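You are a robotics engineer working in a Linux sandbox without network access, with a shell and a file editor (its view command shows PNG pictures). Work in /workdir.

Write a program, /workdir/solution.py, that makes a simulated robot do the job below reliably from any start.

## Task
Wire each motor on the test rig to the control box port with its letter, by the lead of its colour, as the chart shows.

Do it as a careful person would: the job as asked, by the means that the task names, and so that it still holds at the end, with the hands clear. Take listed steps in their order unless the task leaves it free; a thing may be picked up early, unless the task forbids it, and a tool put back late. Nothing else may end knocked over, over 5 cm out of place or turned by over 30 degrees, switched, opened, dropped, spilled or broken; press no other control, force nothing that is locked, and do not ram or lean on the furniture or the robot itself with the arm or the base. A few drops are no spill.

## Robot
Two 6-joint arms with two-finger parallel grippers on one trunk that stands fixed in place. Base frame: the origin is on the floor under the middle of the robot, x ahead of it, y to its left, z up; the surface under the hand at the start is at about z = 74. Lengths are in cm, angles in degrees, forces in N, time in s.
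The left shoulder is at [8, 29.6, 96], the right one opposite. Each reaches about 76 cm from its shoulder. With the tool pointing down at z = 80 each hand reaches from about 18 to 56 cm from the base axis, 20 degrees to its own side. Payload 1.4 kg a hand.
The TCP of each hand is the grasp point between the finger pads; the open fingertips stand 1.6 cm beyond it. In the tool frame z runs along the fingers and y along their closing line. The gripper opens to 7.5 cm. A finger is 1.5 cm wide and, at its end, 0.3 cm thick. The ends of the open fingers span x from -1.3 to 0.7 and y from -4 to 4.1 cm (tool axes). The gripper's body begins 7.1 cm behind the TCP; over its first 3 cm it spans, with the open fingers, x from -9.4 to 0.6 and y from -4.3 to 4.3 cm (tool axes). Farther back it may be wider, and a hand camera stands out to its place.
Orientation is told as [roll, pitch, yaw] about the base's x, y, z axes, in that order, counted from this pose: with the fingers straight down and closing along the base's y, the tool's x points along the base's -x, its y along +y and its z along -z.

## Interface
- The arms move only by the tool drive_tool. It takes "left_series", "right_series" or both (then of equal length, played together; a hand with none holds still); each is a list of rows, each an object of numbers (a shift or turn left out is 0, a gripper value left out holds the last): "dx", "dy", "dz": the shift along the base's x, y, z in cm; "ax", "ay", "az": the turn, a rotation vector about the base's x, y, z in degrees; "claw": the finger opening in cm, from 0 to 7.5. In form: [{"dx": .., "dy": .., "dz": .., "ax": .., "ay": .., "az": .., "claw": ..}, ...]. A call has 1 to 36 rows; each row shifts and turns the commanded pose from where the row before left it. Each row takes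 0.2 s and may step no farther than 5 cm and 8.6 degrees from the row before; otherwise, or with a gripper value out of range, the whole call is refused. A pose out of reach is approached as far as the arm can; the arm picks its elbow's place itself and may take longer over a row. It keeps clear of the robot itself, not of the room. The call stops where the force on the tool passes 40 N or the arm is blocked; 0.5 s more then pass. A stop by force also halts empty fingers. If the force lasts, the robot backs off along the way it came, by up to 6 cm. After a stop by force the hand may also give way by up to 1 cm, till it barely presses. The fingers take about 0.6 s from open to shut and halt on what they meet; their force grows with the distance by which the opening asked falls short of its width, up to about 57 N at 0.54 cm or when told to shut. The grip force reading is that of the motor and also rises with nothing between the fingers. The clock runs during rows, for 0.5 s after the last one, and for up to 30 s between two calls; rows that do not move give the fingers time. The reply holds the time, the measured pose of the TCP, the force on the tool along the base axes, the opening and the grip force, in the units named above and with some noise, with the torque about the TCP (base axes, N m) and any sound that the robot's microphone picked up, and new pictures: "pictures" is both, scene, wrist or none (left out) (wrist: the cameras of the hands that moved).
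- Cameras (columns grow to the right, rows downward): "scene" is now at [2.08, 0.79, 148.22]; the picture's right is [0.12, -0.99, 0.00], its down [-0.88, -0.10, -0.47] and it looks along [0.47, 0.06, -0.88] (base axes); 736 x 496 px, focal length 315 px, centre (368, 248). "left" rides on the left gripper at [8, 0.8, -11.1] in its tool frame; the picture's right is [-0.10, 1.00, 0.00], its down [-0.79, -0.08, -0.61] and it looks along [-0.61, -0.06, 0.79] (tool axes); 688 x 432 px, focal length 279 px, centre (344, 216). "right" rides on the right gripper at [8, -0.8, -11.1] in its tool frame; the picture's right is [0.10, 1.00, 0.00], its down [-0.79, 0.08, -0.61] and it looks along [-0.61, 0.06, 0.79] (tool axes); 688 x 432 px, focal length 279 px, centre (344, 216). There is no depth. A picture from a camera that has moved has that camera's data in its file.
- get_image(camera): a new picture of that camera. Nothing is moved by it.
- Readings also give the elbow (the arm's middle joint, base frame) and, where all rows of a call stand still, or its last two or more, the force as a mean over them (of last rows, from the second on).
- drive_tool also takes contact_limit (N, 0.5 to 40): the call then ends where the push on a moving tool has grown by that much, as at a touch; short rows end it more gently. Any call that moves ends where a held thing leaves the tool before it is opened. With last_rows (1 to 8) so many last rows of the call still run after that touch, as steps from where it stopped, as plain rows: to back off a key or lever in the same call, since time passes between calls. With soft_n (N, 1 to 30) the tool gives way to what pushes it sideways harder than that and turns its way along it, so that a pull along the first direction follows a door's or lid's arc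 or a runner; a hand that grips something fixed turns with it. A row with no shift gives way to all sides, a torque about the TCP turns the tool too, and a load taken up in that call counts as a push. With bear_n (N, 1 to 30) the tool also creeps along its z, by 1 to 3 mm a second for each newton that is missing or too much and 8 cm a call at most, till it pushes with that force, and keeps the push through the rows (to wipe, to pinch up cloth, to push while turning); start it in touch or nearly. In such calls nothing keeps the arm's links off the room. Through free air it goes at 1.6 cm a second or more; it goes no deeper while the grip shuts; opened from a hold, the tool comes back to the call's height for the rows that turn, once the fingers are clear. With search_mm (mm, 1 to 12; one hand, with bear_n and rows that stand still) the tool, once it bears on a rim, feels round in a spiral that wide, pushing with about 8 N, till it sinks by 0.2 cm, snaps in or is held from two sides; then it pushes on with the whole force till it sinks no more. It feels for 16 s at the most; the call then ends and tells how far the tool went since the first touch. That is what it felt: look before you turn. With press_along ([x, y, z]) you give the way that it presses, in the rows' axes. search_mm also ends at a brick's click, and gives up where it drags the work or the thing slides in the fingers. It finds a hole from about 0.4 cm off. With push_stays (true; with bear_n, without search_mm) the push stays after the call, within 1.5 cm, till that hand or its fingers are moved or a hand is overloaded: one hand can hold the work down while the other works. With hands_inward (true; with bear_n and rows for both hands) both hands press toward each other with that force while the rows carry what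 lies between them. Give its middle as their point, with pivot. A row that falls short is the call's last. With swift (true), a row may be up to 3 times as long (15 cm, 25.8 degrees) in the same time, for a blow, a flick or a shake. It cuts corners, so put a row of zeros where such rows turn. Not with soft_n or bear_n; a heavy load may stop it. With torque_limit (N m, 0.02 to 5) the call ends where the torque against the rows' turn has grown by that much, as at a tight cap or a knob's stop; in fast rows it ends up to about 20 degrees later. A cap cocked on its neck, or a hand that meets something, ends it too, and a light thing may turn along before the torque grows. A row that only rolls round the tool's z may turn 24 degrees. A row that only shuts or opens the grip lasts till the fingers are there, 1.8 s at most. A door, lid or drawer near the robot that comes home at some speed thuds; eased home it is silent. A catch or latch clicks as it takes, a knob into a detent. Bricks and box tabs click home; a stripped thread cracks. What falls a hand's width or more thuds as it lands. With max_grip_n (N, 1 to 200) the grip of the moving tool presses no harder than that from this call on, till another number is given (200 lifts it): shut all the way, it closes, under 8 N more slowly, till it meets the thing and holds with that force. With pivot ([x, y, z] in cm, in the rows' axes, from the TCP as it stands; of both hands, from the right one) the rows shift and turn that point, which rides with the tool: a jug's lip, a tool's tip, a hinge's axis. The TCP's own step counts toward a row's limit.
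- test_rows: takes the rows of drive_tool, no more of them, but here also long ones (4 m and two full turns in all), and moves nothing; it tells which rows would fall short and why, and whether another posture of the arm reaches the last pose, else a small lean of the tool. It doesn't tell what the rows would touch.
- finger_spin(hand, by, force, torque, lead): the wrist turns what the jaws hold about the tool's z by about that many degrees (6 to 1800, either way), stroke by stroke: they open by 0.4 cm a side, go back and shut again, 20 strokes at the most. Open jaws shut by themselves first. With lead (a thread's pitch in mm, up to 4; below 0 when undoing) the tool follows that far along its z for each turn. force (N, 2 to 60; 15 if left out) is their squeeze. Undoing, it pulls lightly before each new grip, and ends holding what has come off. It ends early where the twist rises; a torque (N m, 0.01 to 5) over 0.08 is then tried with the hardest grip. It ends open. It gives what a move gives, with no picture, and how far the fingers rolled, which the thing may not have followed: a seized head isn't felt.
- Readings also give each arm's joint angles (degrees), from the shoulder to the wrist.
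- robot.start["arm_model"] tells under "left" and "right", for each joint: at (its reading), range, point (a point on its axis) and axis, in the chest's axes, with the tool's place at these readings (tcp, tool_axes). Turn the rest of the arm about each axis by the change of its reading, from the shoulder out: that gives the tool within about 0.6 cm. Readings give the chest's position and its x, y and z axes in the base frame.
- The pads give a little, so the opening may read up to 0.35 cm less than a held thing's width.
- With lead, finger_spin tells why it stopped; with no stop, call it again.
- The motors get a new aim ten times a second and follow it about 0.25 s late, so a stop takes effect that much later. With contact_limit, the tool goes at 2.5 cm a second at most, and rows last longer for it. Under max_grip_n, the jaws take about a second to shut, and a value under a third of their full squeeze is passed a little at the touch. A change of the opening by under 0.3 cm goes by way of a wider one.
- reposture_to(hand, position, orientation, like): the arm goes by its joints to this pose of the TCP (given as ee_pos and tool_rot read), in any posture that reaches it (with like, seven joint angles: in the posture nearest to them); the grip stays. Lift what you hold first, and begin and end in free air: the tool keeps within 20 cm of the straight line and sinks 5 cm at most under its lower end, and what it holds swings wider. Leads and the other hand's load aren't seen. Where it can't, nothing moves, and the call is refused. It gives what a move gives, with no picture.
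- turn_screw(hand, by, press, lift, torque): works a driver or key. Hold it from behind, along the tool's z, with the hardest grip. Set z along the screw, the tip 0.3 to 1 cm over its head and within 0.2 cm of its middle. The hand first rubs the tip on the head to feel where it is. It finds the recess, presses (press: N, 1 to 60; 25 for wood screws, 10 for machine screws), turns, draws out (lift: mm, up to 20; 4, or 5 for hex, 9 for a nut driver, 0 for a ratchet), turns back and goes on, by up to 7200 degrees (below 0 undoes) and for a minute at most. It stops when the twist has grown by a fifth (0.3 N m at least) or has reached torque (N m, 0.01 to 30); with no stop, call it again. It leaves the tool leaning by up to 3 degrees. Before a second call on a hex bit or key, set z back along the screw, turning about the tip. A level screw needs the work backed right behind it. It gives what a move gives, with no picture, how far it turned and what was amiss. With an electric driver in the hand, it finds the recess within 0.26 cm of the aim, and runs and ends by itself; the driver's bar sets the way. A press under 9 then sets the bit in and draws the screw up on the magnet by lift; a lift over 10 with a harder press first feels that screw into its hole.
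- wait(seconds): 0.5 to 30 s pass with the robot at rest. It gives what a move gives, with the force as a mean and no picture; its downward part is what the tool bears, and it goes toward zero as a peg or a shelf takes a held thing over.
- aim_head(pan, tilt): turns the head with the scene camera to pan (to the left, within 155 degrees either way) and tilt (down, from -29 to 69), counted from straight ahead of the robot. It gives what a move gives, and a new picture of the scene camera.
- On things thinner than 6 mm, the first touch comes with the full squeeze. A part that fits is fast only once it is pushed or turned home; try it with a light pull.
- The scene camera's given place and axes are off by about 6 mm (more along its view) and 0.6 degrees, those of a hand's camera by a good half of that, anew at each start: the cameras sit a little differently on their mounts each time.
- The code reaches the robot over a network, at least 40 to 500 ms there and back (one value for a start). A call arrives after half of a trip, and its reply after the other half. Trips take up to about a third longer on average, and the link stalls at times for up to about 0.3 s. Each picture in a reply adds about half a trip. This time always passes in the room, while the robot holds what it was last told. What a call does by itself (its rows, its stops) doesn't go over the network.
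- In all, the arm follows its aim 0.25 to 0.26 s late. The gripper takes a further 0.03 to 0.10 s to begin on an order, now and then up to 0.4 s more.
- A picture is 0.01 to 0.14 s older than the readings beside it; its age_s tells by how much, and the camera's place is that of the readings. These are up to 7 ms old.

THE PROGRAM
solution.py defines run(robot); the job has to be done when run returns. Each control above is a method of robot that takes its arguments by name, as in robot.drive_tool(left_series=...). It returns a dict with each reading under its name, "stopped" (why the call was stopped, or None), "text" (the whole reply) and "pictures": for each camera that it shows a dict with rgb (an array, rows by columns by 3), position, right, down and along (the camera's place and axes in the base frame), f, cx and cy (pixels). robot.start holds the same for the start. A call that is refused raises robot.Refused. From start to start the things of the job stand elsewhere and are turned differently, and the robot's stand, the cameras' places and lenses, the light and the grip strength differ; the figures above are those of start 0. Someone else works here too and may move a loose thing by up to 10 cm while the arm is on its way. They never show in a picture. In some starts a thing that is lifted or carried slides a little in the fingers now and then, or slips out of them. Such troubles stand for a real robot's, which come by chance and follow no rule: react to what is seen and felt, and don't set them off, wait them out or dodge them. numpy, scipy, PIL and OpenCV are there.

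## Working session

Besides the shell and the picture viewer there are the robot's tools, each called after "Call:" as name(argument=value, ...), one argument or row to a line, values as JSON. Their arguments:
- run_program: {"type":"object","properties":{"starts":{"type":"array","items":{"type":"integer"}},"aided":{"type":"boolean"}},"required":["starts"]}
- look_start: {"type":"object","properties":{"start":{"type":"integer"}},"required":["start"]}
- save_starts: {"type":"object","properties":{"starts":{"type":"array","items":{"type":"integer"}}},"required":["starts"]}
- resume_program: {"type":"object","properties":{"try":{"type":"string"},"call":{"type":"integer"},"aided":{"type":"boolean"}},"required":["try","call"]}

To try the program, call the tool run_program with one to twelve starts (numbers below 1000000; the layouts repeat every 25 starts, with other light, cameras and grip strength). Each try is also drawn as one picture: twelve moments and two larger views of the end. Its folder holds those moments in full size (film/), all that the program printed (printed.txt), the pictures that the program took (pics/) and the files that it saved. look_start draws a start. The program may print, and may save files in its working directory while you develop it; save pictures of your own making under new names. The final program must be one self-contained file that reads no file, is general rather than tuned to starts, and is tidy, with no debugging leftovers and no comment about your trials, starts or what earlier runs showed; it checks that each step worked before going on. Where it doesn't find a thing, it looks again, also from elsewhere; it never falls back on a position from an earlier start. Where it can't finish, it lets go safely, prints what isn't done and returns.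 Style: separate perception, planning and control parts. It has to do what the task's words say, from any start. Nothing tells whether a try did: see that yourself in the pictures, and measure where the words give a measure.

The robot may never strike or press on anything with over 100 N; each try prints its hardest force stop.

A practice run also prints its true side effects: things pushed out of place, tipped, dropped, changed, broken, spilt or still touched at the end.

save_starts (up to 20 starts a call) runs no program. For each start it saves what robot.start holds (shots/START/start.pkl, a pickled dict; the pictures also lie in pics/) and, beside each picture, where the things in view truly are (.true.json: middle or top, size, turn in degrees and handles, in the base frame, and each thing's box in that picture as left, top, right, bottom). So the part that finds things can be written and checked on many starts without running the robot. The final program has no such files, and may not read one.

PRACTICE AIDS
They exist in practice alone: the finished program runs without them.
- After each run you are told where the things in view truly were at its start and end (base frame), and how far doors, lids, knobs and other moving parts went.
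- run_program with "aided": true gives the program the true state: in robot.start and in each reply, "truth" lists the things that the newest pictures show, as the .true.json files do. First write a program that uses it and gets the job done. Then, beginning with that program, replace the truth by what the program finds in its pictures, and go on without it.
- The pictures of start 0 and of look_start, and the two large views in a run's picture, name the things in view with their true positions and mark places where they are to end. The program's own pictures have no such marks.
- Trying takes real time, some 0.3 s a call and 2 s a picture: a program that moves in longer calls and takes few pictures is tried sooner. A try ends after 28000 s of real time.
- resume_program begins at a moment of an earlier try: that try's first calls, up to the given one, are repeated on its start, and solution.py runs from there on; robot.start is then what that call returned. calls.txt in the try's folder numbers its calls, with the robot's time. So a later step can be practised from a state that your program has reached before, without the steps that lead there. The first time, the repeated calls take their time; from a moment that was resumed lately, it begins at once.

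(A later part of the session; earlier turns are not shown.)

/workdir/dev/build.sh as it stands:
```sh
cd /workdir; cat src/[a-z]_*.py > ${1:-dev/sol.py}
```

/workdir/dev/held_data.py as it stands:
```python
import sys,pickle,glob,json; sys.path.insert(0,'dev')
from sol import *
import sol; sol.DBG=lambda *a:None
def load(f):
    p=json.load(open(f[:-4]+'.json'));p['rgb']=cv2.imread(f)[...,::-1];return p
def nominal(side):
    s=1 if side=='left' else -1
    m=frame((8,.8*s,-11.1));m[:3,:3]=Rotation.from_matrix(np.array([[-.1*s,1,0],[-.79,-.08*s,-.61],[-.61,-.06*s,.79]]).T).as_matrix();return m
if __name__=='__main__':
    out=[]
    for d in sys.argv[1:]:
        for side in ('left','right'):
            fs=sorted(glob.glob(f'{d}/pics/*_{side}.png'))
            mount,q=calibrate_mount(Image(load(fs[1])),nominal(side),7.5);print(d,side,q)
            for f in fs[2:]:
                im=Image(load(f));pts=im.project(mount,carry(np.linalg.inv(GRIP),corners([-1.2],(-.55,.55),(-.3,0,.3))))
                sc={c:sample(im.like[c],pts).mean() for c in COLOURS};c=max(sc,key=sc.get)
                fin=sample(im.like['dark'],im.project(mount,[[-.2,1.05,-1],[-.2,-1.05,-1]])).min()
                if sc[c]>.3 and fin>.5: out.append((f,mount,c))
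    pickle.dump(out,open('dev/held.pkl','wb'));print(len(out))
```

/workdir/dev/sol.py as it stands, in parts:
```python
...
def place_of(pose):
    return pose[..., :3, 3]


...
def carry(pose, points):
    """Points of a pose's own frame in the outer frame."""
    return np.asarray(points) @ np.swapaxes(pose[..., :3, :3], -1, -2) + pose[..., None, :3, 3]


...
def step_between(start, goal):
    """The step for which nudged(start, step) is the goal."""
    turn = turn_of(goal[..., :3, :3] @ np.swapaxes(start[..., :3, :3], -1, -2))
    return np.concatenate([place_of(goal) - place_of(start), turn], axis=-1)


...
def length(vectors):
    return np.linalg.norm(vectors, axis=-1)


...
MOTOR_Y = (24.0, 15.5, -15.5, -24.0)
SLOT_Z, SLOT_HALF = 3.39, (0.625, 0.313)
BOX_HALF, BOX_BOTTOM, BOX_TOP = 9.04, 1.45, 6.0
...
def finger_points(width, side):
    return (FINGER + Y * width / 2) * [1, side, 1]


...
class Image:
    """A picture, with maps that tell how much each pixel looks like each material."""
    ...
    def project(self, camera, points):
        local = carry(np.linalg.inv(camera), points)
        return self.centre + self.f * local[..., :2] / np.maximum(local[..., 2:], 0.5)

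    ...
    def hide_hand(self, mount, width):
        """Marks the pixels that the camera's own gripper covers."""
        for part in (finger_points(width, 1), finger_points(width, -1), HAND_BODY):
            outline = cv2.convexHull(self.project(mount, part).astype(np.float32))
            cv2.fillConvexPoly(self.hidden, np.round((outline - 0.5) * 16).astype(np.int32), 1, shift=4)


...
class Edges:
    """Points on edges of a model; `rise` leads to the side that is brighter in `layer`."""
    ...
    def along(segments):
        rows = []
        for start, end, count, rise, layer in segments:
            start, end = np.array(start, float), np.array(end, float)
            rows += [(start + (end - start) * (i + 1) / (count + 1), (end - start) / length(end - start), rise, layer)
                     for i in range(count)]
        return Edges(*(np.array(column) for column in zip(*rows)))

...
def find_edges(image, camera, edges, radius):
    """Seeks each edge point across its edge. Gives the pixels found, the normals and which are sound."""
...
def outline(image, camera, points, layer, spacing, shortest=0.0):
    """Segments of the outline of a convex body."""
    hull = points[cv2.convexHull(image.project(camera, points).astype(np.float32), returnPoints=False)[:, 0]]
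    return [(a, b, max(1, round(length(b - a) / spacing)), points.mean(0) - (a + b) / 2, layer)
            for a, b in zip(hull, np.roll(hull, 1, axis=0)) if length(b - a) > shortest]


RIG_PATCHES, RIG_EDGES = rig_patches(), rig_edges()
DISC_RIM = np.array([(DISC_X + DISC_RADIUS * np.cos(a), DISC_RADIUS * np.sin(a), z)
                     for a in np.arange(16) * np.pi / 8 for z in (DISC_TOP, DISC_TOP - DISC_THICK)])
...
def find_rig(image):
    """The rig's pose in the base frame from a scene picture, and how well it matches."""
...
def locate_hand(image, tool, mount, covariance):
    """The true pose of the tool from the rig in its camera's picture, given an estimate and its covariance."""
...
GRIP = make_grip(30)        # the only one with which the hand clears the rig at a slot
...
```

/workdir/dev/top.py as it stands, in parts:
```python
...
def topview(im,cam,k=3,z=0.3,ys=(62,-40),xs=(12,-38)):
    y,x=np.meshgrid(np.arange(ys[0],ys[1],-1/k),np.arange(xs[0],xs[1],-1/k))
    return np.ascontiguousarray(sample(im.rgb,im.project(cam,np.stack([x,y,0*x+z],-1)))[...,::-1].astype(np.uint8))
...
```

```bash
cd /workdir; cat src/d_control.py src/e_debug.py
```

```text
# ======================================================================================
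# Control
# ======================================================================================

FAST, CARRY, GENTLE = 4.5, 2.0, 0.7         # cm a row
CARRY_HEIGHT, CARRY_X = 5.3, -6.5           # of a plug's middle on its way
HELD_WIDTH, SIDE_WIDTH = (1.3, 1.66), (0.9, 1.25)
BODY_X = 15.6                               # the front of the robot's own base plate, in the base frame
SIGHT_SLOPE = 0.4                           # the hand's camera sees a held plug's tongue from this steeply above


class Setback(Exception):
    """A move did not go as it should; the hand is to let go and the table be looked at anew."""


def line(start, goal, speed):
    """The poses, one for each row, that lead straight from a start to a goal."""
    step = step_between(start, goal)
    count = max(1, int(np.ceil(max(length(step[:3]) / speed, length(step[3:]) / min(8, 4 * speed)))))
    return list(nudged(start, np.outer(np.arange(1, count + 1) / count, step)))


class Arm:
    """Moves one hand by its true pose in the rig's frame, which its camera keeps track of.

    The readings are off by a misplacement of the rig and by joint offsets. A Kalman filter learns both."""

    LOCAL_ERROR = np.diag([0.15, 0.15, 0.15, 0.3, 0.5, 0.3]) ** 2

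    def __init__(self, robot, side):
        self.robot, self.side, self.sign = robot, side, 1 if side == "left" else -1
        self.base = np.eye(4)       # the base frame in the rig's
        self.kinematics = self.mount = None
        self.offsets = np.zeros(12)
        self.covariance = np.diag([1.2, 1.2, 1.2, 0.1, 0.1, 1.5, 1.0, 0.8, 0.8, 2.5, 2.0, 3.0]) ** 2
        self.residual, self.residual_place = np.zeros(6), np.zeros(3)
        self.located = False        # whether the last look showed the rig
        self.seating_costs = {}
        self.reply = robot.start

    def set_rig(self, rig):
        start = self.robot.start
        chest = frame(start["chest position"])
        chest[:3, :3] = np.array(start["chest axes"]).T
        self.base = np.linalg.inv(rig)
        self.kinematics = Kinematics(start["arm_model"][self.side], self.base @ chest)

    # ------------------------------------------------------------------------ where the hand is

    @property
    def reading(self):
        pose = frame(self.reply[self.side + "_ee_pos"])
        pose[:3, :3] = Rotation.from_euler("xyz", self.reply[self.side + "_tool_rot"], degrees=True).as_matrix() @ FINGERS_DOWN
        return self.base @ pose

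    @property
    def joints(self):
        return np.array(self.reply[self.side + "_joint angles"])[self.kinematics.used]

    @property
    def width(self):
        return self.reply[self.side + "_gripper_width"]

    @property
    def pose(self):
        return nudged(self.reading, self.error_at(self.joints))

    @property
    def camera(self):
        return self.pose @ self.mount

    def sensitivity(self, joints):
        """How the pose's error depends on the filter's offsets."""
        pose, jacobian = self.kinematics.forward(joints)
        of_rig = np.eye(6)
        of_rig[:3, 3:] = np.radians(np.cross(np.eye(3), place_of(pose))).T
        return np.hstack([of_rig, jacobian]), place_of(pose)

    def error_at(self, joints):
        sensitivity, place = self.sensitivity(joints)
        return sensitivity @ self.offsets + self.residual * np.exp(-(length(place - self.residual_place) / 12) ** 2)

    def reading_for(self, pose):
        reading = nudged(pose, -self.error_at(self.joints))
        return nudged(pose, -self.error_at(self.kinematics.inverse(reading, self.joints)[0]))

    def look(self):
        """Finds the hand's pose from the rig in a picture of its camera, and gives that picture."""
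        picture = (self.reply.get("pictures") or {}).get(self.side)
        image = Image(picture or self.robot.get_image(camera=self.side)["pictures"][self.side])
        if self.mount is None:
            mount, share = calibrate_mount(image, np.linalg.inv(self.reading) @ self.base @ image.given_pose, self.width)
            if share < 0.6:
                raise Setback("the fingers' outline is not clear")
            self.mount = mount
        image.hide_hand(self.mount, self.width + 0.12)
        sensitivity, place = self.sensitivity(self.joints)
        spread = sensitivity @ self.covariance @ sensitivity.T + self.LOCAL_ERROR
        pose, fit = locate_hand(image, self.pose, self.mount, spread)
        self.located = fit.matched >= max(30, 0.55 * fit.visible)
        DBG('look', self.side, place_of(pose), step_between(self.pose, pose), fit.matched, fit.visible, 'call', CALLS[0])  # DBG
        if self.located:
            error = step_between(self.reading, pose)
            noise = 2 * np.linalg.inv(fit.information + 0.1 * np.linalg.inv(spread))
            gain = self.covariance @ sensitivity.T @ np.linalg.inv(spread + noise)
            self.offsets = self.offsets + gain @ (error - sensitivity @ self.offsets)
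            self.covariance = self.covariance - gain @ sensitivity @ self.covariance + 1e-3 * np.eye(12)
            self.residual, self.residual_place = error - sensitivity @ self.offsets, place
        REC(self.side, self.pose, self.mount, self.width)  # DBG
        return image

    # ------------------------------------------------------------------------ what it can reach

    def rough_readings(self, poses):
        return np.linalg.inv(frame(self.offsets[:3], self.offsets[3:6])) @ poses

    def room_at(self, poses):
        """By how many degrees the joints stay off their limits at these true poses."""
        joints, room = self.kinematics.inverse(self.rough_readings(poses))
        low, high = self.kinematics.limits
        return np.minimum(room, np.minimum(joints - self.offsets[6:] - low, high - joints + self.offsets[6:]).min(-1))

    def gap_to_body(self, poses):
        return carry(np.linalg.inv(self.base) @ self.rough_readings(poses), HAND_POINTS)[..., 0].min(-1) - BODY_X

    def can_reach(self, pose):
        return self.room_at(pose) > 0 and self.gap_to_body(pose) > 0 and clear_of_rig(pose)

    def seating_cost(self, y):
        if y not in self.seating_costs:
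            room = self.room_at(seat_pose(y) @ GRIP)
            self.seating_costs[y] = 1.5 * ramp(room, 25, 2) if room > 2 else np.inf
        return self.seating_costs[y]

    # ------------------------------------------------------------------------ moving

    def drive(self, path, claw=None, picture=False):
        """Shifts the arm's aim by the steps between the poses of a path. Tells whether all of them ran."""
        steps = step_between(np.array(path[:-1]), np.array(path[1:])).reshape(-1, 2, 3) @ self.base[:3, :3]
        rows = [dict(zip(("dx", "dy", "dz", "ax", "ay", "az"), map(float, step.ravel()))) for step in steps]
        if claw is not None:
            rows[0]["claw"] = float(claw)
        while rows:
            batch, rows = rows[:36], rows[36:]
            pictures = "wrist" if picture and not rows else "none"
            self.reply = self.robot.drive_tool(**{self.side + "_series": batch}, pictures=pictures)
            if self.reply["stopped"]:
                DBG('stopped', self.reply["stopped"][:100], 'call', CALLS[0])  # DBG
                return False
        return True

    def follow(self, legs, claw=None, picture=False, rest=0):
        """Moves along straight legs, each a reading and a speed. Tells whether the hand got there."""
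        path = [self.reading]
        for reading, speed in legs:
            path += line(path[-1], reading, speed)
        ran = self.drive(path + path[-1:] * rest, claw, picture)
        lag = step_between(self.reading, path[-1])
        if length(lag[:3]) >= 1.0 or length(lag[3:]) >= 5: DBG('lag', lag, [l[:150] for l in self.reply['text'].split('\n') if 'reach' in l], 'call', CALLS[0])  # DBG
        return ran and length(lag[:3]) < 2.5 and length(lag[3:]) < 9

    def go(self, *legs, **options):
        """Moves along straight legs, each a true pose and a speed."""
        if not self.follow([(self.reading_for(pose), speed) for pose, speed in legs], **options):
            raise Setback(f"the {self.side} arm fell short")

    def settle(self, goal, tolerance, tries):
        """Works the hand toward a pose against the joints' friction. Gives the shift that is left."""
        for _ in range(tries):
            error = step_between(self.pose, goal)
            if (abs(error[:3]) < tolerance).all():
                break
            if not self.follow([(nudged(self.reading, 0.8 * error), GENTLE)], rest=1):
                raise Setback(f"the {self.side} arm is held up")
        return step_between(self.pose, goal)[:3]

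    def set_claw(self, width, picture=False):
        self.drive([self.reading] * 2, claw=width, picture=picture)

    def park(self):
        """Takes the hand up and aside, out of the scene camera's view of the table."""
        aside = frame((24, 57, 100), 25 * Z) if self.side == "left" else frame((24, -47, 100))
        goal = self.base @ aside @ frame(turn=160 * Y)
        for forward in (0, 2, 4):
            legs, reading = [], self.reading
            if reading[2, 3] < 12 and self.kinematics:
                ahead = forward - 2 * ramp(self.pose[0, 3], -7, -4)
                legs = [(shifted(reading, (ahead, 0, 2.5)), 1.2), (shifted(reading, (ahead, 0, 8)), FAST)]
            if self.follow(legs + [(goal, FAST)]):
                return True
        return False


class Hand:
    """What one arm does with a plug."""

    def __init__(self, arm):
        self.arm = arm
        self.colour = self.held = None      # of the plug in the fingers; its pose in the tool's frame

    def calibrate(self):
        """Lets the camera find the open fingers and the rig."""
        arm = self.arm
        middle = -arm.base[1, 3]
        for x, y, z in ((-13, 8, 13), (-12, 13, 11), (-14, 4, 15)):
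            y = arm.sign * max(y, -arm.sign * middle - 3)
            try:
                arm.go((frame((x, y, z)) @ GRIP, FAST), claw=7.5, picture=True, rest=1)
                arm.look()
            except Setback:
                continue
            if arm.located:
                break
        arm.park()

    def take(self, move, opening):
        """Grasps the move's plug and tells whether it lay on its side."""
        arm, plug = self.arm, move.plug

        def grasp_of(plug):
            return lying(plug[0, 3], plug[1, 3], yaw_of(plug) + move.skew) @ move.grip

        hover = hover_over(grasp_of(plug))
        arm.go((shifted(hover, 5 * Z), FAST), (hover, CARRY), claw=opening, picture=True, rest=1)
        for _ in range(3):
            found = find_plug_near(arm.look(), arm.camera, move.colour, plug, within=3.0)
            if found is None:
                raise Setback(f"the {move.colour} plug is not where it was")
            change = step_between(grasp_of(plug), grasp_of(found[0]))
            plug, on_side = found
            DBG('plug', place_of(plug), round(yaw_of(plug)), on_side, change)  # DBG
            if not arm.can_reach(grasp_of(plug)):
                raise Setback(f"the {move.colour} plug can't be reached this way")
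            if length(change[:3]) < 1.5 and abs(change[5]) < 15:
                break
            arm.go((hover_over(grasp_of(plug)), CARRY), picture=True, rest=1)

        grasp = grasp_of(plug)
        arm.go((shifted(grasp, 1.6 * Z), 1.2), (grasp, GENTLE), rest=1)
        left = arm.settle(grasp, np.array([0.2, 0.25, 0.2]), tries=2)
        DBG('down', left)  # DBG
        if left[2] < -0.7:
            raise Setback("the fingers rest on something")
        arm.set_claw(0, picture=move.slot is not None)
        DBG('width', arm.width)  # DBG
        self.colour = move.colour
        self.held = np.linalg.inv(move.grip)
        self.held[[0, 2], 3] = (np.linalg.inv(arm.pose) @ grasp @ self.held)[[0, 2], 3]
        if SIDE_WIDTH[0] < arm.width < SIDE_WIDTH[1]:
            return True
        self.check_grip()
        if move.slot is not None:
            self.see_held(arm.look(), (0.25, 0.05, 0.07, 0.7, 1, 1))
        return False

    def check_grip(self):
        if not HELD_WIDTH[0] < self.arm.width < HELD_WIDTH[1]:
            raise Setback(f"the fingers don't hold the {self.colour} plug")

    def see_held(self, image, spread):
        held = find_held_plug(image, self.arm.mount, self.colour, self.held, spread)
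        if held is None:
            raise Setback(f"the {self.colour} plug is not seen in the fingers")
        self.held = held

    def tool_for(self, plug):
        return plug @ np.linalg.inv(self.held)

    @property
    def plug(self):
        return self.arm.pose @ self.held

    @property
    def tip(self):
        return carry(self.plug, [TONGUE_TIP * X])[0]

    def way_to(self, goal):
        """Legs that lift the plug and carry it over other leads to above a goal."""
        legs = []
        for plug in (self.plug, goal):
            above = plug.copy()
            above[2, 3] = CARRY_HEIGHT
            if abs(plug[1, 3]) < BOARD_HALF + 3:
                above[0, 3] = min(plug[0, 3], CARRY_X)
            legs.append((self.tool_for(above), CARRY if legs else 1.2))
        return legs

    def lay_down(self, spot):
        arm = self.arm
        arm.go(*self.way_to(spot), (self.tool_for(shifted(spot, 1.2 * Z)), 1.2), (self.tool_for(spot), GENTLE), rest=1)
        arm.settle(self.tool_for(spot), np.array([1.5, 1.5, 0.3]), tries=1)
        self.let_go()

    def roll_flat(self, direction):
        """Tips a plug that lies on its side over onto a broad face."""
        arm, plug = self.arm, self.plug
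        for roll in (50 * direction, -50 * direction):
            tipped = shifted(plug, 0.55 * Z) @ frame(turn=roll * X)
            if arm.can_reach(self.tool_for(tipped)):
                arm.go((self.tool_for(shifted(plug, 1.3 * Z)), GENTLE), (self.tool_for(shifted(tipped, 0.9 * Z)), CARRY),
                       (self.tool_for(tipped), GENTLE), rest=1)
                return self.let_go(3.2)
        raise Setback("the plug can't be tipped over here")

    def let_go(self, opening=2.7):
        self.arm.set_claw(opening)
        self.colour = self.held = None

    def give_up(self, spot):
        """Lays down what the fingers may hold aloft, and opens them."""
        if self.held is not None and self.arm.width > 0.2 and self.plug[2, 3] > 1.8:
            try:
                self.lay_down(spot)
            except Setback:
                pass
        if self.arm.width < 2.2:
            self.let_go()

    # ------------------------------------------------------------------------ plugging in

    def plug_in(self, y):
        """Seats the held plug in the slot at y and lets go of it.

        The camera tells the way to the tongue better than its distance, so it comes in along the line of sight."""
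        arm = self.arm

        def before(gap, offset=(0, 0)):
            return frame((-TONGUE_TIP - gap, y + offset[0], SLOT_Z + SIGHT_SLOPE * gap + offset[1]))

        arm.go(*self.way_to(before(3)), (self.tool_for(before(1.4)), 1.2), picture=True, rest=1)
        for offset in ((0, 0), (0, -0.1), (0, 0.12), (0.12, 0), (-0.12, 0)):
            self.sight((0.15, 0.05, 0.15, 0.7, 2.5, 1))
            arm.go((self.tool_for(before(0.6, offset)), GENTLE), picture=True, rest=1)
            self.sight((0.08, 0.03, 0.1, 0.5, 1.5, 0.7))
            left = arm.settle(self.tool_for(before(0.3, offset)), np.array([0.15, 0.06, 0.06]), tries=4)
            DBG('aligned', left, 'held', step_between(np.eye(4), GRIP @ self.held))  # DBG
            arm.go((self.tool_for(before(-0.25, offset)), 0.2), rest=1)
            if self.push(y):
                return self.let_go()
            arm.go((self.tool_for(before(2.2)), GENTLE))
            if self.tip[0] > 0.55:
                return self.let_go()
            arm.go((self.tool_for(before(1.4)), GENTLE), picture=True, rest=1)
        raise Setback(f"the {self.colour} plug does not go in")

    def sight(self, spread):
        """Measures hand and plug anew before a slot."""
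        self.check_grip()
        self.see_held(self.arm.look(), spread)
        slip = step_between(np.eye(4), GRIP @ self.held)
        if not self.arm.located:
            raise Setback("the rig is not seen")
        if slip[0] < -0.65 or length(slip[:3]) > 0.9 or abs(slip[4]) > 20:
            raise Setback(f"the {self.colour} plug has slid in the fingers")

    def push(self, y):
        """Pushes the plug ahead and eases off again, harder each time it has sunk in. Tells whether it clicked."""
        arm = self.arm
        first = self.tip[0]
        DBG('touch', self.tip - (0, y, SLOT_Z))  # DBG
        for force, least in ((7, 0.2), (15, 0.35), (21, 0.45), (26, 0)):
            start, joints = arm.reading, arm.joints
            lever = place_of(arm.kinematics.forward(joints)[0]) + self.tip - place_of(arm.pose)
            ahead = line(start, nudged(shifted(start, 0.3 * X), arm.kinematics.sag(joints, force * X, lever)), 1.0)
            ran = arm.drive([start] + ahead + ahead[-1:] + ahead[::-2] + [start] * 2)
            depth, *astray = self.tip - (0, y, SLOT_Z)
            DBG('push', force, self.tip - (0, y, SLOT_Z), arm.reply.get("heard"), arm.reply[arm.side + "_force"])  # DBG
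            if any(sound in str(arm.reply.get("heard")) for sound in ("snap", "click")):
                return True
            if not ran or length(astray) > 0.4 or depth < least and depth - first < 0.7 * least:
                break
        return False


class Job:
    """Looks, plans and acts until all leads are in."""

    MOST_MOVES = 45

    def __init__(self, robot):
        self.robot = robot
        self.arms = {side: Arm(robot, side) for side in ("left", "right")}
        self.hands = {side: Hand(arm) for side, arm in self.arms.items()}
        self.rig = self.planner = None
        self.leads = []
        self.rolls = 0

    def prepare(self):
        for arm in self.arms.values():
            arm.park()
        for pan, tilt in ((8, 58), (15, 52), (-10, 52), (0, 45)):
            image = Image(self.robot.aim_head(pan=pan, tilt=tilt)["pictures"]["scene"])
            self.rig, match = find_rig(image)
            motors = motor_places(image, np.linalg.inv(self.rig) @ image.given_pose)
            if match > 0.55 and len(set(motors.values())) == len(COLOURS):
                break
        else:
            raise Setback("the rig is not found")
        DBG('rig', place_of(self.rig), match)  # DBG
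        for colour, letter in LETTER_OF.items():
            slots = tuple(sorted((motors[colour], PORT_Y[letter]), reverse=True))
            self.leads.append(Lead(colour, slots, [False, False], [], np.zeros((0, 2))))
        for side, arm in self.arms.items():
            arm.set_rig(self.rig)
            self.hands[side].calibrate()
        self.planner = Planner({side: arm for side, arm in self.arms.items() if arm.mount is not None})

    def survey(self):
        """Finds all plugs and cables in a new scene picture."""
        image = Image(self.robot.get_image(camera="scene")["pictures"]["scene"])
        camera = np.linalg.inv(self.rig) @ image.given_pose
        REC('scene', camera)  # DBG
        cables = find_cables(image, camera)
        for lead in self.leads:
            lead.seated = [seated and sits_in_slot(image, camera, lead.colour, y) for seated, y in zip(lead.seated, lead.slots)]
            found = find_loose_plugs(image, camera, lead.colour, [y for y, seated in zip(lead.slots, lead.seated) if seated])
            lead.loose = sorted([pose for pose, score in found if score > 1.0][:2 - sum(lead.seated)], key=lambda pose: -pose[1, 3])
            lead.cable = cables[lead.colour]
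        DBG('survey', *[f"{l.colour[0]}{''.join('01'[int(s)] for s in l.seated)}" + ''.join(f"({p[0, 3]:.0f},{p[1, 3]:.0f},{yaw_of(p):.0f})" for p in l.loose) for l in self.leads], 'call', CALLS[0])  # DBG

    def opening_for(self, plug):
        """How wide the fingers may open beside the other plugs."""
        others = [carry(np.linalg.inv(plug) @ other, corners((-1.2, 0, 1.2), (-0.8, 0.8), [0]))
                  for lead in self.leads for other in lead.loose if other is not plug]
        points = np.vstack(others + [9 * Y])
        return float(np.clip(2 * abs(points[abs(points[:, 0]) < 2.0, 1]).min() - 1.4, 2.4, 3.2))

    def carry_out(self, move):
        hand = self.hands[move.side]
        DBG('MOVE', move.colour, move.side, [k for k, v in GRIPS.items() if v is move.grip][0], place_of(move.plug)[:2], round(yaw_of(move.plug)), move.skew, '->', place_of(move.spot)[:2], round(yaw_of(move.spot)), 'slot', move.slot)  # DBG
        try:
            if hand.take(move, self.opening_for(move.plug)):
                self.rolls += 1
                hand.roll_flat((-1) ** self.rolls)
            elif move.slot is None:
                hand.lay_down(move.spot)
            else:
                lead = next(lead for lead in self.leads if lead.colour == move.colour)
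                hand.plug_in(lead.slots[move.slot])
                lead.seated[move.slot] = True
        except Setback as setback:
            print(f"Trying anew: {setback}.")
            DBG('SETBACK', setback, 'call', CALLS[0])  # DBG
            self.planner.failures.append(move)
            hand.give_up(move.spot)
        if not hand.arm.park():
            raise Setback(f"the {move.side} arm is stuck")

    def work(self):
        self.prepare()
        for _ in range(self.MOST_MOVES):
            self.survey()
            if all(lead.done for lead in self.leads):
                return
            if len(self.planner.failures) > 9: break  # DBG
            move = self.planner.next_move(self.leads)
            if move is None:
                raise Setback("no plug is found within reach")
            self.carry_out(move)
        raise Setback("too many moves")


def run(robot):
    robot = Counted(robot)  # DBG
    job = Job(robot)
    try:
        job.work()
        print("All four motors are wired.")
    except Setback as setback:
        unwired = [lead.colour for lead in job.leads if not lead.done] or COLOURS
        print(f"Not done, as {setback}. Still to be plugged in: {', '.join(unwired)}.")


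np.set_printoptions(suppress=True, linewidth=200, precision=2)
CALLS = [0]
def DBG(*a):
    with open('log.txt', 'a') as f: print(*a, file=f)
def REC(*a):
    import pickle
    with open('rec.pkl', 'ab') as f: pickle.dump((CALLS[0],) + a, f)
class Counted:
    def __init__(self, robot): self._robot = robot
    def __getattr__(self, name):
        value = getattr(self._robot, name)
        if name in ('start', 'Refused'): return value
        def call(**k):
            CALLS[0] += 1
            return value(**k)
        return call
```

View /workdir/start0/pics/000_scene.png

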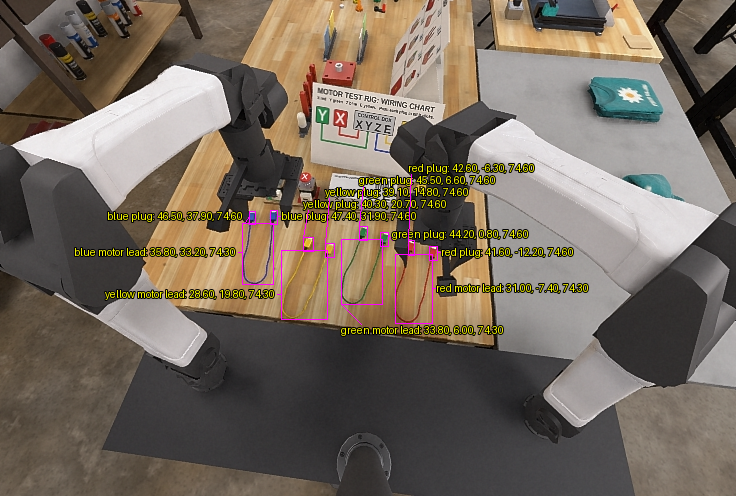

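```bash
cd /workdir; ls runs/014_start1 runs/014_start1/film; cat dev/lg.py dev/mont.py dev/crop.py dev/top.py; python3 dev/lg.py runs/014_start1
```

```text
runs/014_start1:
calls.txt
film
film.png
log.txt
pics
printed.txt
rec.pkl
solution.py

runs/014_start1/film:
00_0s.png
01_39s.png
02_80s.png
03_110s.png
04_168s.png
05_245s.png
06_349s.png
07_410s.png
08_485s.png
09_517s.png
10_597s.png
11_639s.png
import sys,re
"""compact log: one line per move"""
for d in sys.argv[1:]:
    print('==',d);out=''
    for l in open(d+'/log.txt'):
        l=re.sub(r'\s+',' ',l).replace('[ ','[').replace(' ]',']').strip();k=l.split()[0]
        if k=='survey': s=l[7:]
        elif k=='MOVE':
            m=re.match(r'MOVE (\w)\w+ (\w)\w+ ([a-z ]+) \[(\S+) (\S+)\] (\S+) (\S+) -> \[(\S+) (\S+)\] (\S+) slot (\S+)',l).groups()
            out+=f"\n#{s.split()[-1]} {m[0]}{m[1].upper()}{'' if m[2]=='usual' else ' '+m[2]} ({float(m[3]):.0f},{float(m[4]):.0f},{m[5]}){'' if m[6]=='0' else ' sk'+m[6]}>"+(f"({float(m[7]):.0f},{float(m[8]):.0f},{m[9]})" if m[10]=='None' else f"slot{m[10]}")
        elif k=='down':
            if max(abs(float(x)) for x in re.findall(r'-?\d+\.\d*',l))>.3: out+=' '+l
        elif k=='width':
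            if not 1.4<float(l.split()[1])<1.6: out+=' '+l
        elif k=='plug':
            if 'True' in l: out+=' onside'
        elif k=='aligned': v=re.findall(r'-?\d+\.\d*',l);out+=f" | al{','.join(v[:3])} h{v[3]},{v[5]},{float(v[7]):.0f}"
        elif k=='touch': out+=' T'+','.join(re.findall(r'-?\d+\.\d*',l))
        elif k=='push': out+=f" P{l.split()[1]}:"+','.join(re.findall(r'-?\d+\.\d*',l)[:3])+(' SNAP' if 'snap' in l else '')
        elif k=='stopped': out+=' STOP('+l[8:].split(':')[-1][:28]+')'
        elif k in('look','held','plan','rig'): pass
        else: out+=' '+l[:150]
        if k=='SETBACK': out+='\n     before: '+s
    print(out,'\n end:',s)
import cv2,sys,numpy as np
def mont(files,out,cols=2,scale=1.0,flip=True):
    ims=[]
    for f in files:
        im=cv2.imread(f)
        if flip and ('left' in f or 'right' in f): im=im[::-1,::-1].copy()
        im=cv2.resize(im,(int(688*scale),int(im.shape[0]*688*scale/im.shape[1])),interpolation=cv2.INTER_CUBIC if scale>1 else cv2.INTER_AREA)[:int(432*scale)]
        cv2.putText(im,f.split('/')[-1],(5,15),0,.5,(255,255,255),1)
        ims.append(im)
    while len(ims)%cols: ims.append(ims[0]*0)
    cv2.imwrite(out,np.vstack([np.hstack(ims[i:i+cols]) for i in range(0,len(ims),cols)]))
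if __name__=='__main__':
    mont(sys.argv[4:],sys.argv[1],int(sys.argv[2]),float(sys.argv[3]))
import cv2,sys,numpy as np
out,cols,k,x0,y0,x1,y1=sys.argv[1],int(sys.argv[2]),float(sys.argv[3]),*map(int,sys.argv[4:8])
ims=[]
for f in sys.argv[8:]:
    im=cv2.imread(f)
    if im.shape[1]==688: im=im[::-1,::-1]
    im=cv2.resize(im[y0:y1,x0:x1],None,fx=k,fy=k,interpolation=cv2.INTER_CUBIC)
    cv2.putText(im,f.split('/')[-1][:-4],(5,15),0,.5,(255,255,255),1);ims.append(im)
while len(ims)%cols: ims.append(ims[0]*0)
cv2.imwrite(out,np.vstack([np.hstack(ims[i:i+cols]) for i in range(0,len(ims),cols)]))
from held_data import *
def topview(im,cam,k=3,z=0.3,ys=(62,-40),xs=(12,-38)):
    y,x=np.meshgrid(np.arange(ys[0],ys[1],-1/k),np.arange(xs[0],xs[1],-1/k))
    return np.ascontiguousarray(sample(im.rgb,im.project(cam,np.stack([x,y,0*x+z],-1)))[...,::-1].astype(np.uint8))
if __name__=='__main__':
    T=[]
    for d in sys.argv[1:]:
        im=Image(load(sorted(glob.glob(d+'/pics/*scene.png'))[-1]));rig,m=find_rig(im);o=topview(im,np.linalg.inv(rig)@im.given_pose)
        for y in (50,40,27):cv2.line(o,((62-y)*3,0),((62-y)*3,10),(255,255,255))
        cv2.putText(o,d.split('start')[1]+' %.0f %.0f %.1f'%tuple(place_of(rig)),(2,145),0,.4,(255,255,255),1);T.append(o)
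    while len(T)%5:T.append(T[0]*0)
    cv2.imwrite('v/a.png',np.vstack([np.hstack(T[i:i+5]) for i in range(0,len(T),5)]))
== runs/014_start1

#8 bL (-7,26,19)>(-7,42,0)
#15 bL (-5,21,-30)>(-10,36,0)
#22 yL (-12,6,8)>(-10,20,0)
#29 yL (-11,0,-30)>(-7,14,0)
#36 yL (-10,20,15)>(-7,32,0)
#43 yL (-7,14,-26)>(-10,26,0)
#50 gL (-8,-5,3)>(-10,9,0)
#57 gL (-8,-10,-22)>slot1 | al-0.05,-0.12,0.25 h-0.08,-0.07,-1 T0.11,0.17,0.11 P7:0.3,0.01,0.09 P15:0.71,-0.19,0.1 SNAP
#72 gL (-8,11,25)>slot0 | al0.06,0.03,-0.01 h-0.12,-0.04,-1 T0.16,-0.05,0.05 P7:0.4,0.,0.06 P15:0.89,-0.05,0.04 SNAP
#85 rR (-5,-17,2)>(-7,-2,0)
#92 rR (-5,-22,-30)>(-7,-8,0) lag [0.37 0.19 0.92 0.19 -0.1 0.17] [] call 99
#100 rL (-7,-2,12)>slot0 | al-0.05,-0.03,0.04 h-0.17,-0.03,-1 T0.04,-0.12,0.03 P7:0.38,0.02,0.08 P15:0.75,-0.17,0.06 SNAP
#114 rL (-7,-7,-47)>slot1 | al0.06,0.04,-0. h-0.28,-0.04,-2 T0.05,0.07,0.15 P7:0.37,-0.1,0.15 P15:0.56,-0.03,0.11 P21:0.52,-0.08,0.12 STOP( the force on the tool passe) P26:0.63,0.12,0.15 lag [-2.42 0.21 0.78 1.12 4.63 -1.48] [] call 126 SETBACK the left arm fell short call 126
     before: r10(-7,-7,-47) g11 b00(-8,42,4)(-10,36,2) y00(-8,31,3)(-10,26,4) call 114 lag [1.55 -0.44 -1.07 -1.94 -2.26 0.81] [] call 127
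#131 rL (-7,9,-13)>slot1 | al0.06,-0.03,0. h-0.37,0.02,-1 T0.06,0.02,0.09 P7:0.31,-0.03,0.1 P15:0.52,0.05,0.13 P21:0.49,0.04,0.11 STOP( the force on the tool passe) P26:0.57,0.18,0.13 lag [-1.99 0.16 0.81 0.64 4.01 -1.24] [] call 144 lag [1.19 -0.55 -0.77 -1.58 -2.08 0.43] [] call 145 | al-0.03,-0.01,0.03 h-0.43,0.03,-0 T-0.02,0.01,0.06 P7:0.2,-0.11,0.1 P15:0.4,-0.17,0.07 SNAP
#155 yL (-10,26,2)>(-10,12,0) STOP( the force on the tool passe) SETBACK the left arm fell short call 157
     before: r11 g11 b00(-8,42,4)(-10,36,2) y00(-8,31,3)(-10,26,2) call 155
#159 yL steep (-10,26,2)>(-10,12,0)
#168 yL (-8,31,27)>(-7,20,25)
#175 yL (-10,12,-12)>(-7,-3,0)
#182 yL (-7,19,23)>(-10,2,-25)
#189 yR (-8,-2,-12)>slot1 lag [0.4 0.24 0.96 0.23 -0.73 0.17] [] call 195 | al0.07,0.04,-0.03 h-0.14,-0.15,-2 T0.14,0.09,0.01 P7:0.43,0.14,0.06 P15:0.9,0.13,0.07 SNAP
#204 yL (-8,2,38)>slot0 | al0.08,0.03,0.01 h0.12,-0.06,-2 T0.12,-0.,0.03 P7:0.34,-0.11,0.04 P15:0.74,-0.22,0.02 SNAP
#216 bL (-10,36,2)>(-7,20,25)
#225 bL (-9,41,49)>(-10,26,25)
#233 bL (-7,19,5)>(-10,3,-25)
#240 bL (-10,25,28)>(-7,10,0)
#247 bL (-10,3,-23)>(-7,-10,0) down [-0.06 0.03 -0.38] lag [0.56 -0.28 1.01 0.25 -0.77 -0.03] [] call 255
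#256 bL (-7,11,17)>slot0 | al0.02,0.01,-0.01 h0.05,-0.16,1 T0.16,0.04,-0.13 P7:0.6,-0.11,-0.07 P15:0.91,-0.19,-0.09 P21:0.89,-0.17,-0.11 SNAP
#270 bR (-7,-11,-12)>slot1 SETBACK the rig is not seen call 275
     before: r11 g11 b10(-7,-11,-12) y11 call 270
#279 bR (-6,-28,-60)>slot1 SETBACK the rig is not seen call 285
     before: r11 g11 b10(-6,-28,-60) y11 call 279 
 end: r11 g11 b10(2,-30,-20) y11 call 289
```

```bash
cd /workdir; grep -n "^look" runs/014_start1/log.txt | awk '{print $(NF-3), $(NF-2), $NF, $2}' | tr '\n' ';' | cut -c1-3000; echo; ls runs/014_start1/pics | grep -E "^(11[4-9]|12[0-9]|27[0-9]|28[0-9])" | grep png | tr '\n' ' '; sed -n 112,130p runs/014_start1/calls.txt | cut -c1-220
```

```text
368 426 4 left;343 413 6 right;105 133 9 left;315 374 16 left;259 316 23 left;151 188 30 left;143 159 37 left;238 307 44 left;288 337 51 left;162 177 58 left;114 135 60 left;281 339 61 left;255 308 62 left;153 188 73 left;124 164 75 left;141 182 76 left;128 174 77 left;216 281 86 right;114 152 93 right;297 372 101 left;239 330 104 left;183 245 105 left;174 242 106 left;127 156 115 left;98 120 117 left;261 345 118 left;236 340 119 left;287 376 132 left;268 365 134 left;239 344 135 left;227 339 136 left;249 351 145 left;242 350 146 left;130 214 156 left;86 156 160 left;86 141 169 left;242 333 176 left;76 133 183 left;203 325 190 right;168 270 194 right;173 242 195 right;171 239 196 right;107 159 205 left;101 152 207 left;197 296 208 left;180 279 209 left;110 181 217 left;3 5 226 left;104 165 234 left;67 118 241 left;147 225 248 left;126 192 257 left;98 160 259 left;204 351 260 left;211 351 261 left;103 189 271 right;104 171 274 right;104 190 275 right;68 106 280 right;64 82 284 right;86 171 285 right;

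114_scene.png 115_right.png 123_scene.png 124_left.png 127_left.png 128_left.png 273_scene.png 274_left.png 280_scene.png 281_left.png 289_scene.png 112 246.6 s drive_tool
113 250.3 s drive_tool
114 250.4 s get_image
115 255.0 s drive_tool
116 256.9 s drive_tool
117 257.8 s drive_tool
118 261.5 s drive_tool
119 262.8 s drive_tool
120 263.9 s drive_tool
121 265.5 s drive_tool
122 268.4 s drive_tool
123 273.6 s drive_tool
124 280.2 s drive_tool
125 285.2 s drive_tool
126 286.8 s drive_tool
127 289.9 s drive_tool
128 291.3 s drive_tool
129 292.6 s drive_tool
130 296.6 s drive_tool
```

```bash
cd /workdir; ls runs/014_start1/pics | grep png | tr '\n' ' '; echo; cat dev/held_data.py; cat runs/014_start1/pics/$(ls runs/014_start1/pics | grep json | sed -n 30p)
```

```text
000_left.png 000_right.png 000_scene.png 003_scene.png 004_left.png 007_right.png 010_scene.png 011_left.png 019_scene.png 020_left.png 028_scene.png 029_left.png 037_scene.png 038_left.png 046_scene.png 047_left.png 055_scene.png 056_left.png 064_scene.png 065_left.png 073_scene.png 074_left.png 076_left.png 078_left.png 079_left.png 091_scene.png 092_left.png 094_left.png 095_left.png 097_left.png 106_scene.png 107_right.png 114_scene.png 115_right.png 123_scene.png 124_left.png 127_left.png 128_left.png 130_left.png 139_scene.png 140_left.png 142_left.png 143_left.png 144_left.png 159_scene.png 160_left.png 162_left.png 163_left.png 164_left.png 175_left.png 176_left.png 186_scene.png 187_left.png 190_scene.png 191_left.png 199_scene.png 200_left.png 206_scene.png 207_left.png 213_scene.png 214_left.png 220_scene.png 221_right.png 225_right.png 226_right.png 227_right.png 236_scene.png 237_left.png 239_left.png 240_left.png 241_left.png 249_scene.png 250_left.png 258_scene.png 259_left.png 266_scene.png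 267_left.png 273_scene.png 274_left.png 280_scene.png 281_left.png 289_scene.png 290_left.png 292_left.png 293_left.png 294_left.png 304_scene.png 305_right.png 308_right.png 309_right.png 313_scene.png 314_right.png 318_right.png 319_right.png 323_scene.png 
import sys,pickle,glob,json; sys.path.insert(0,'dev')
from sol import *
import sol; sol.DBG=lambda *a:None
def load(f):
    p=json.load(open(f[:-4]+'.json'));p['rgb']=cv2.imread(f)[...,::-1];return p
def nominal(side):
    s=1 if side=='left' else -1
    m=frame((8,.8*s,-11.1));m[:3,:3]=Rotation.from_matrix(np.array([[-.1*s,1,0],[-.79,-.08*s,-.61],[-.61,-.06*s,.79]]).T).as_matrix();return m
if __name__=='__main__':
    out=[]
    for d in sys.argv[1:]:
        for side in ('left','right'):
            fs=sorted(glob.glob(f'{d}/pics/*_{side}.png'))
            mount,q=calibrate_mount(Image(load(fs[1])),nominal(side),7.5);print(d,side,q)
            for f in fs[2:]:
                im=Image(load(f));pts=im.project(mount,carry(np.linalg.inv(GRIP),corners([-1.2],(-.55,.55),(-.3,0,.3))))
                sc={c:sample(im.like[c],pts).mean() for c in COLOURS};c=max(sc,key=sc.get)
                fin=sample(im.like['dark'],im.project(mount,[[-.2,1.05,-1],[-.2,-1.05,-1]])).min()
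                if sc[c]>.3 and fin>.5: out.append((f,mount,c))
    pickle.dump(out,open('dev/held.pkl','wb'));print(len(out))
{"position": [31.87, 28.44, 84.5], "right": [0.1486, 0.9844, 0.094], "down": [0.3661, -0.143, 0.9195], "along": [0.9187, -0.1022, -0.3816], "f": 278.8, "cx": 344.0, "cy": 216.0, "age_s": 0.027}
```

```bash
cd /workdir; P=runs/014_start1/pics; python3 dev/mont.py v/a.png 2 1.0 $P/309_right.png $P/319_right.png $P/144_left.png $P/259_left.png
```

```text
(no output)
```

View /workdir/v/a.png

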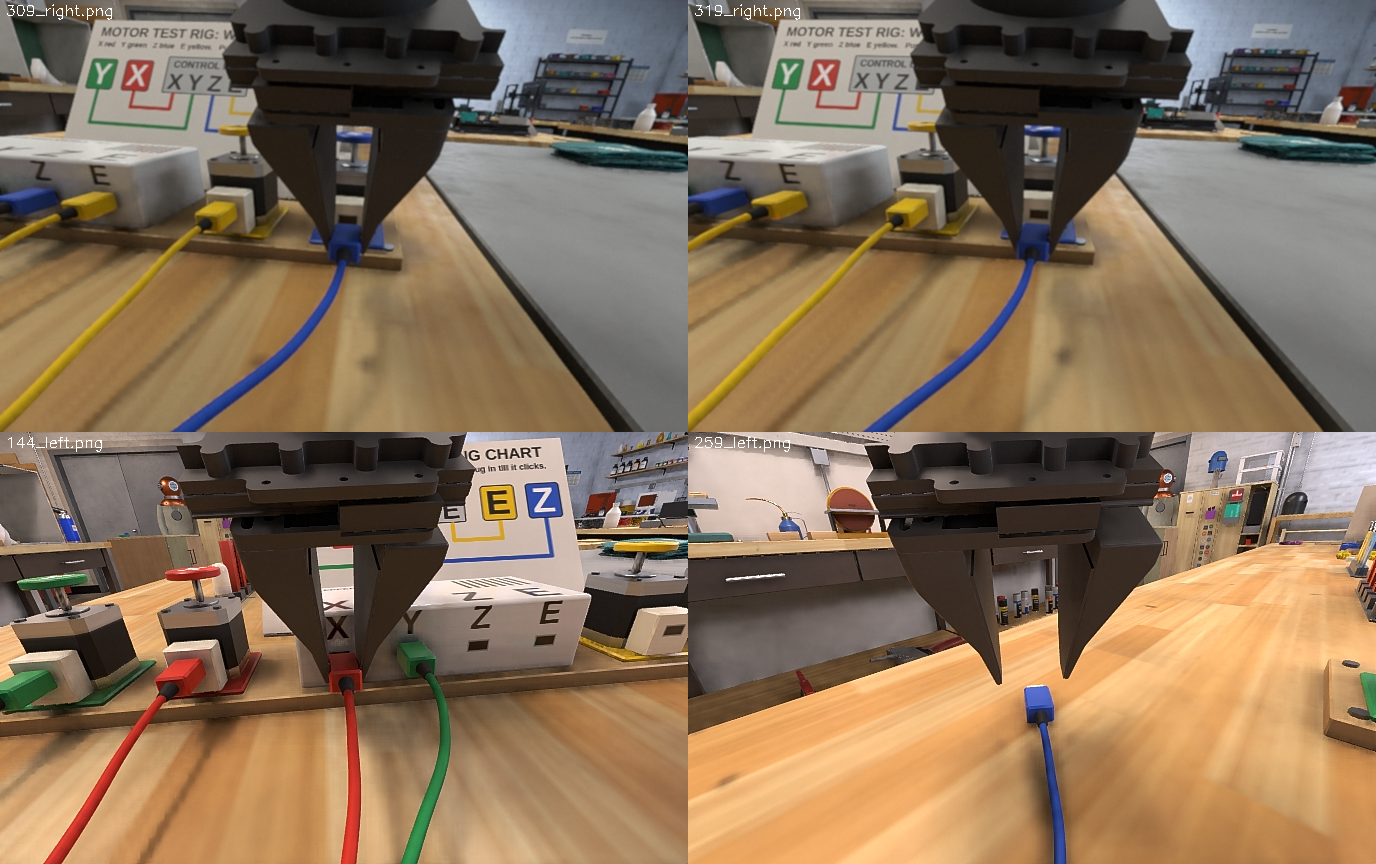

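```bash
cd /workdir; cat > dev/recs.py <<'E'
from held_data import *
def recs(d):
    """[(call, side, file, pose, mount, width)] and [(call,'scene',file,camera)]"""
    R=[]
    with open(d+'/rec.pkl','rb') as f:
        while True:
            try:R.append(pickle.load(f))
            except EOFError:break
    out=[]
    sc=sorted(glob.glob(d+'/pics/*_scene.png'))
    S=[r for r in R if r[1]=='scene']
    # the rig's pose from the first survey
    fs=sc[len(sc)-len(S):]
    rig=Image(load(fs[0])).given_pose@np.linalg.inv(S[0][2]) if S else None
    out+=[(r[0],'scene',f,r[2]) for r,f in zip(S,fs)]
    for side in('left','right'):
        fs=sorted(glob.glob(f'{d}/pics/*_{side}.png'))[1:];i=0
        pos=np.array([json.load(open(f[:-4]+'.json'))['position'] for f in fs])
        H=[r for r in R if r[1]==side]
        for k,r in enumerate(H):
            c=place_of(rig@r[2]@r[3])
            while len(fs)-i>len(H)-k and length(pos[i]-c)>3.5:i+=1
            out.append((r[0],side,fs[i],*r[2:]));i+=1
    return sorted(out,key=lambda r:r[0])
def overlay(im,cam,edges,k=2,radius=1.5):
    found,n,sound,inv=find_edges(im,cam,edges,radius);p=im.project(cam,edges.points)
    o=cv2.resize(np.clip(im.rgb,0,255).astype(np.uint8)[...,::-1],None,fx=k,fy=k,interpolation=cv2.INTER_CUBIC)
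    e=abs(((p-found)*n).sum(1))
    for q,s,v,ee in zip(p,sound,inv,e):
        if v: cv2.circle(o,tuple(np.round(q*k).astype(int)),1,(0,255,0) if s and ee<.8 else (0,255,255) if s else (0,0,255),-1)
    return o[::-1,::-1]
E
cat > dev/t9.py <<'E'
from recs import *
d=sys.argv[1];T=[]
for r in recs(d):
    if r[1]!='scene' and r[0] in map(int,sys.argv[2:]):
        call,side,f,pose,mount,w=r
        im=Image(load(f));im.hide_hand(mount,w+.12)
        p,fit=locate_hand(im,pose,mount,np.diag([.3,.3,.3,.6,.8,.6])**2)
        print(call,f,place_of(pose).round(2),step_between(pose,p).round(2),fit.matched,fit.visible,np.sqrt(np.diag(np.linalg.inv(fit.information))).round(3))
        seg=list(RIG_EDGES)
        for y in MOTOR_Y: seg+=outline(im,p@mount,DISC_RIM+y*Y,'vivid',.7)
        T.append(overlay(im,p@mount,Edges.along(seg))[200:620])
cv2.imwrite('v/a.png',np.vstack(T))
E
sh dev/build.sh; python3 dev/t9.py runs/014_start1 275 285 | cut -c1-200;  grep "call 27[1-5]\|call 28[0-5]" runs/014_start1/log.txt
```

```text
275 runs/014_start1/pics/309_right.png [ -4.57 -24.28   4.91] [-0.02  0.05  0.06  0.28 -0.28  0.24] 103 190 [0.04 0.02 0.04 0.07 0.41 0.13]
285 runs/014_start1/pics/319_right.png [ -4.6  -23.89   4.66] [-0.17 -0.15 -0.05  0.31 -0.54  0.65] 91 179 [0.06 0.02 0.05 0.07 0.49 0.15]
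look right [-8.93 -9.84  4.68] [-0.06  0.09  0.   -0.11 -0.15 -0.06] 103 189 call 271
look right [ -7.76 -10.4    1.86] [ 0.04  0.05 -0.04 -0.12 -0.24 -0.24] 104 171 call 274
look right [ -4.59 -24.23   4.99] [-0.02  0.06  0.08  0.25 -0.2   0.2 ] 104 190 call 275
SETBACK the rig is not seen call 275
look right [ -7.42 -26.36   4.82] [ 0.11  0.11  0.12  0.11 -0.4  -0.38] 68 106 call 280
look right [ -6.66 -27.58   1.86] [-0.01  0.09 -0.01 -0.08 -0.08  0.24] 64 82 call 284
look right [ -4.72 -23.98   4.68] [-0.12 -0.09  0.02  0.06  0.34 -0.03] 86 171 call 285
SETBACK the rig is not seen call 285
```

View /workdir/v/a.png

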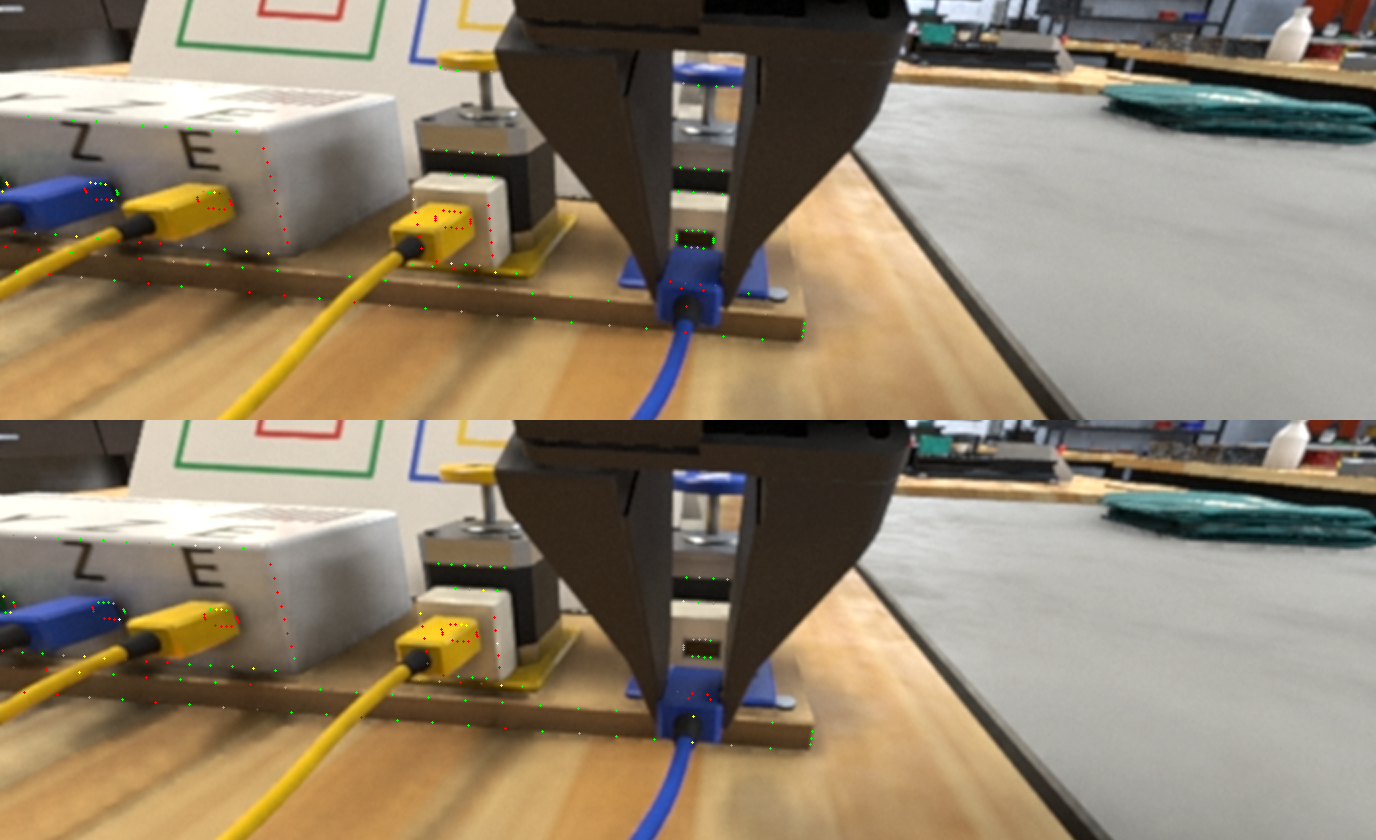

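```bash
cd /workdir; cat > dev/t10.py <<'E'
from top import *
p=carry(GRIP,finger_points(1.6,1))[:,[0,2]];print(p.round(2))
a,b=p[4],p[5];print('finger x at box top',a[0]+(b[0]-a[0])*(BOX_TOP-SLOT_Z-a[1])/(b[1]-a[1]))
T=[]
import os
for s in (3,8,9,14,16,17,18,19,22,24):
    ds=sorted(glob.glob(f'runs/0[01][93]_start{s}'))
    f=sorted(glob.glob(ds[-1]+'/pics/*scene.png'))[-1] if ds else f'shots/{s}/pics/000_scene.png'
    im=Image(load(f));rig,m=find_rig(im);o=topview(im,np.linalg.inv(rig)@im.given_pose,k=6,ys=(45,-32),xs=(2,-30))
    cv2.putText(o,'%d %.2f'%(s,m),(2,185),0,.5,(255,255,255),1);T.append(o)
while len(T)%3:T.append(T[0]*0)
cv2.imwrite('v/a.png',np.vstack([np.hstack(T[i:i+3]) for i in range(0,len(T),3)]))
E
ls shots | tr '\n' ' '; ls shots/17 shots/17/pics; python3 dev/t10.py
```

```text
0 1 10 11 12 13 14 15 16 17 18 19 2 20 21 22 23 24 3 4 5 6 7 8 9 shots/17:
pics
start.pkl

shots/17/pics:
000_left.json
000_left.png
000_left.true.json
000_right.json
000_right.png
000_right.true.json
000_scene.json
000_scene.png
000_scene.true.json
[[-0.42 -0.53]
 [-0.47 -0.62]
 [-1.88  1.78]
 [-4.01  5.31]
 [ 0.61  0.17]
 [ 1.47  5.23]
 [-0.55  8.87]
 [-4.71  6.47]
 [-4.71  6.47]]
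finger x at box top 1.0229215358827053
```

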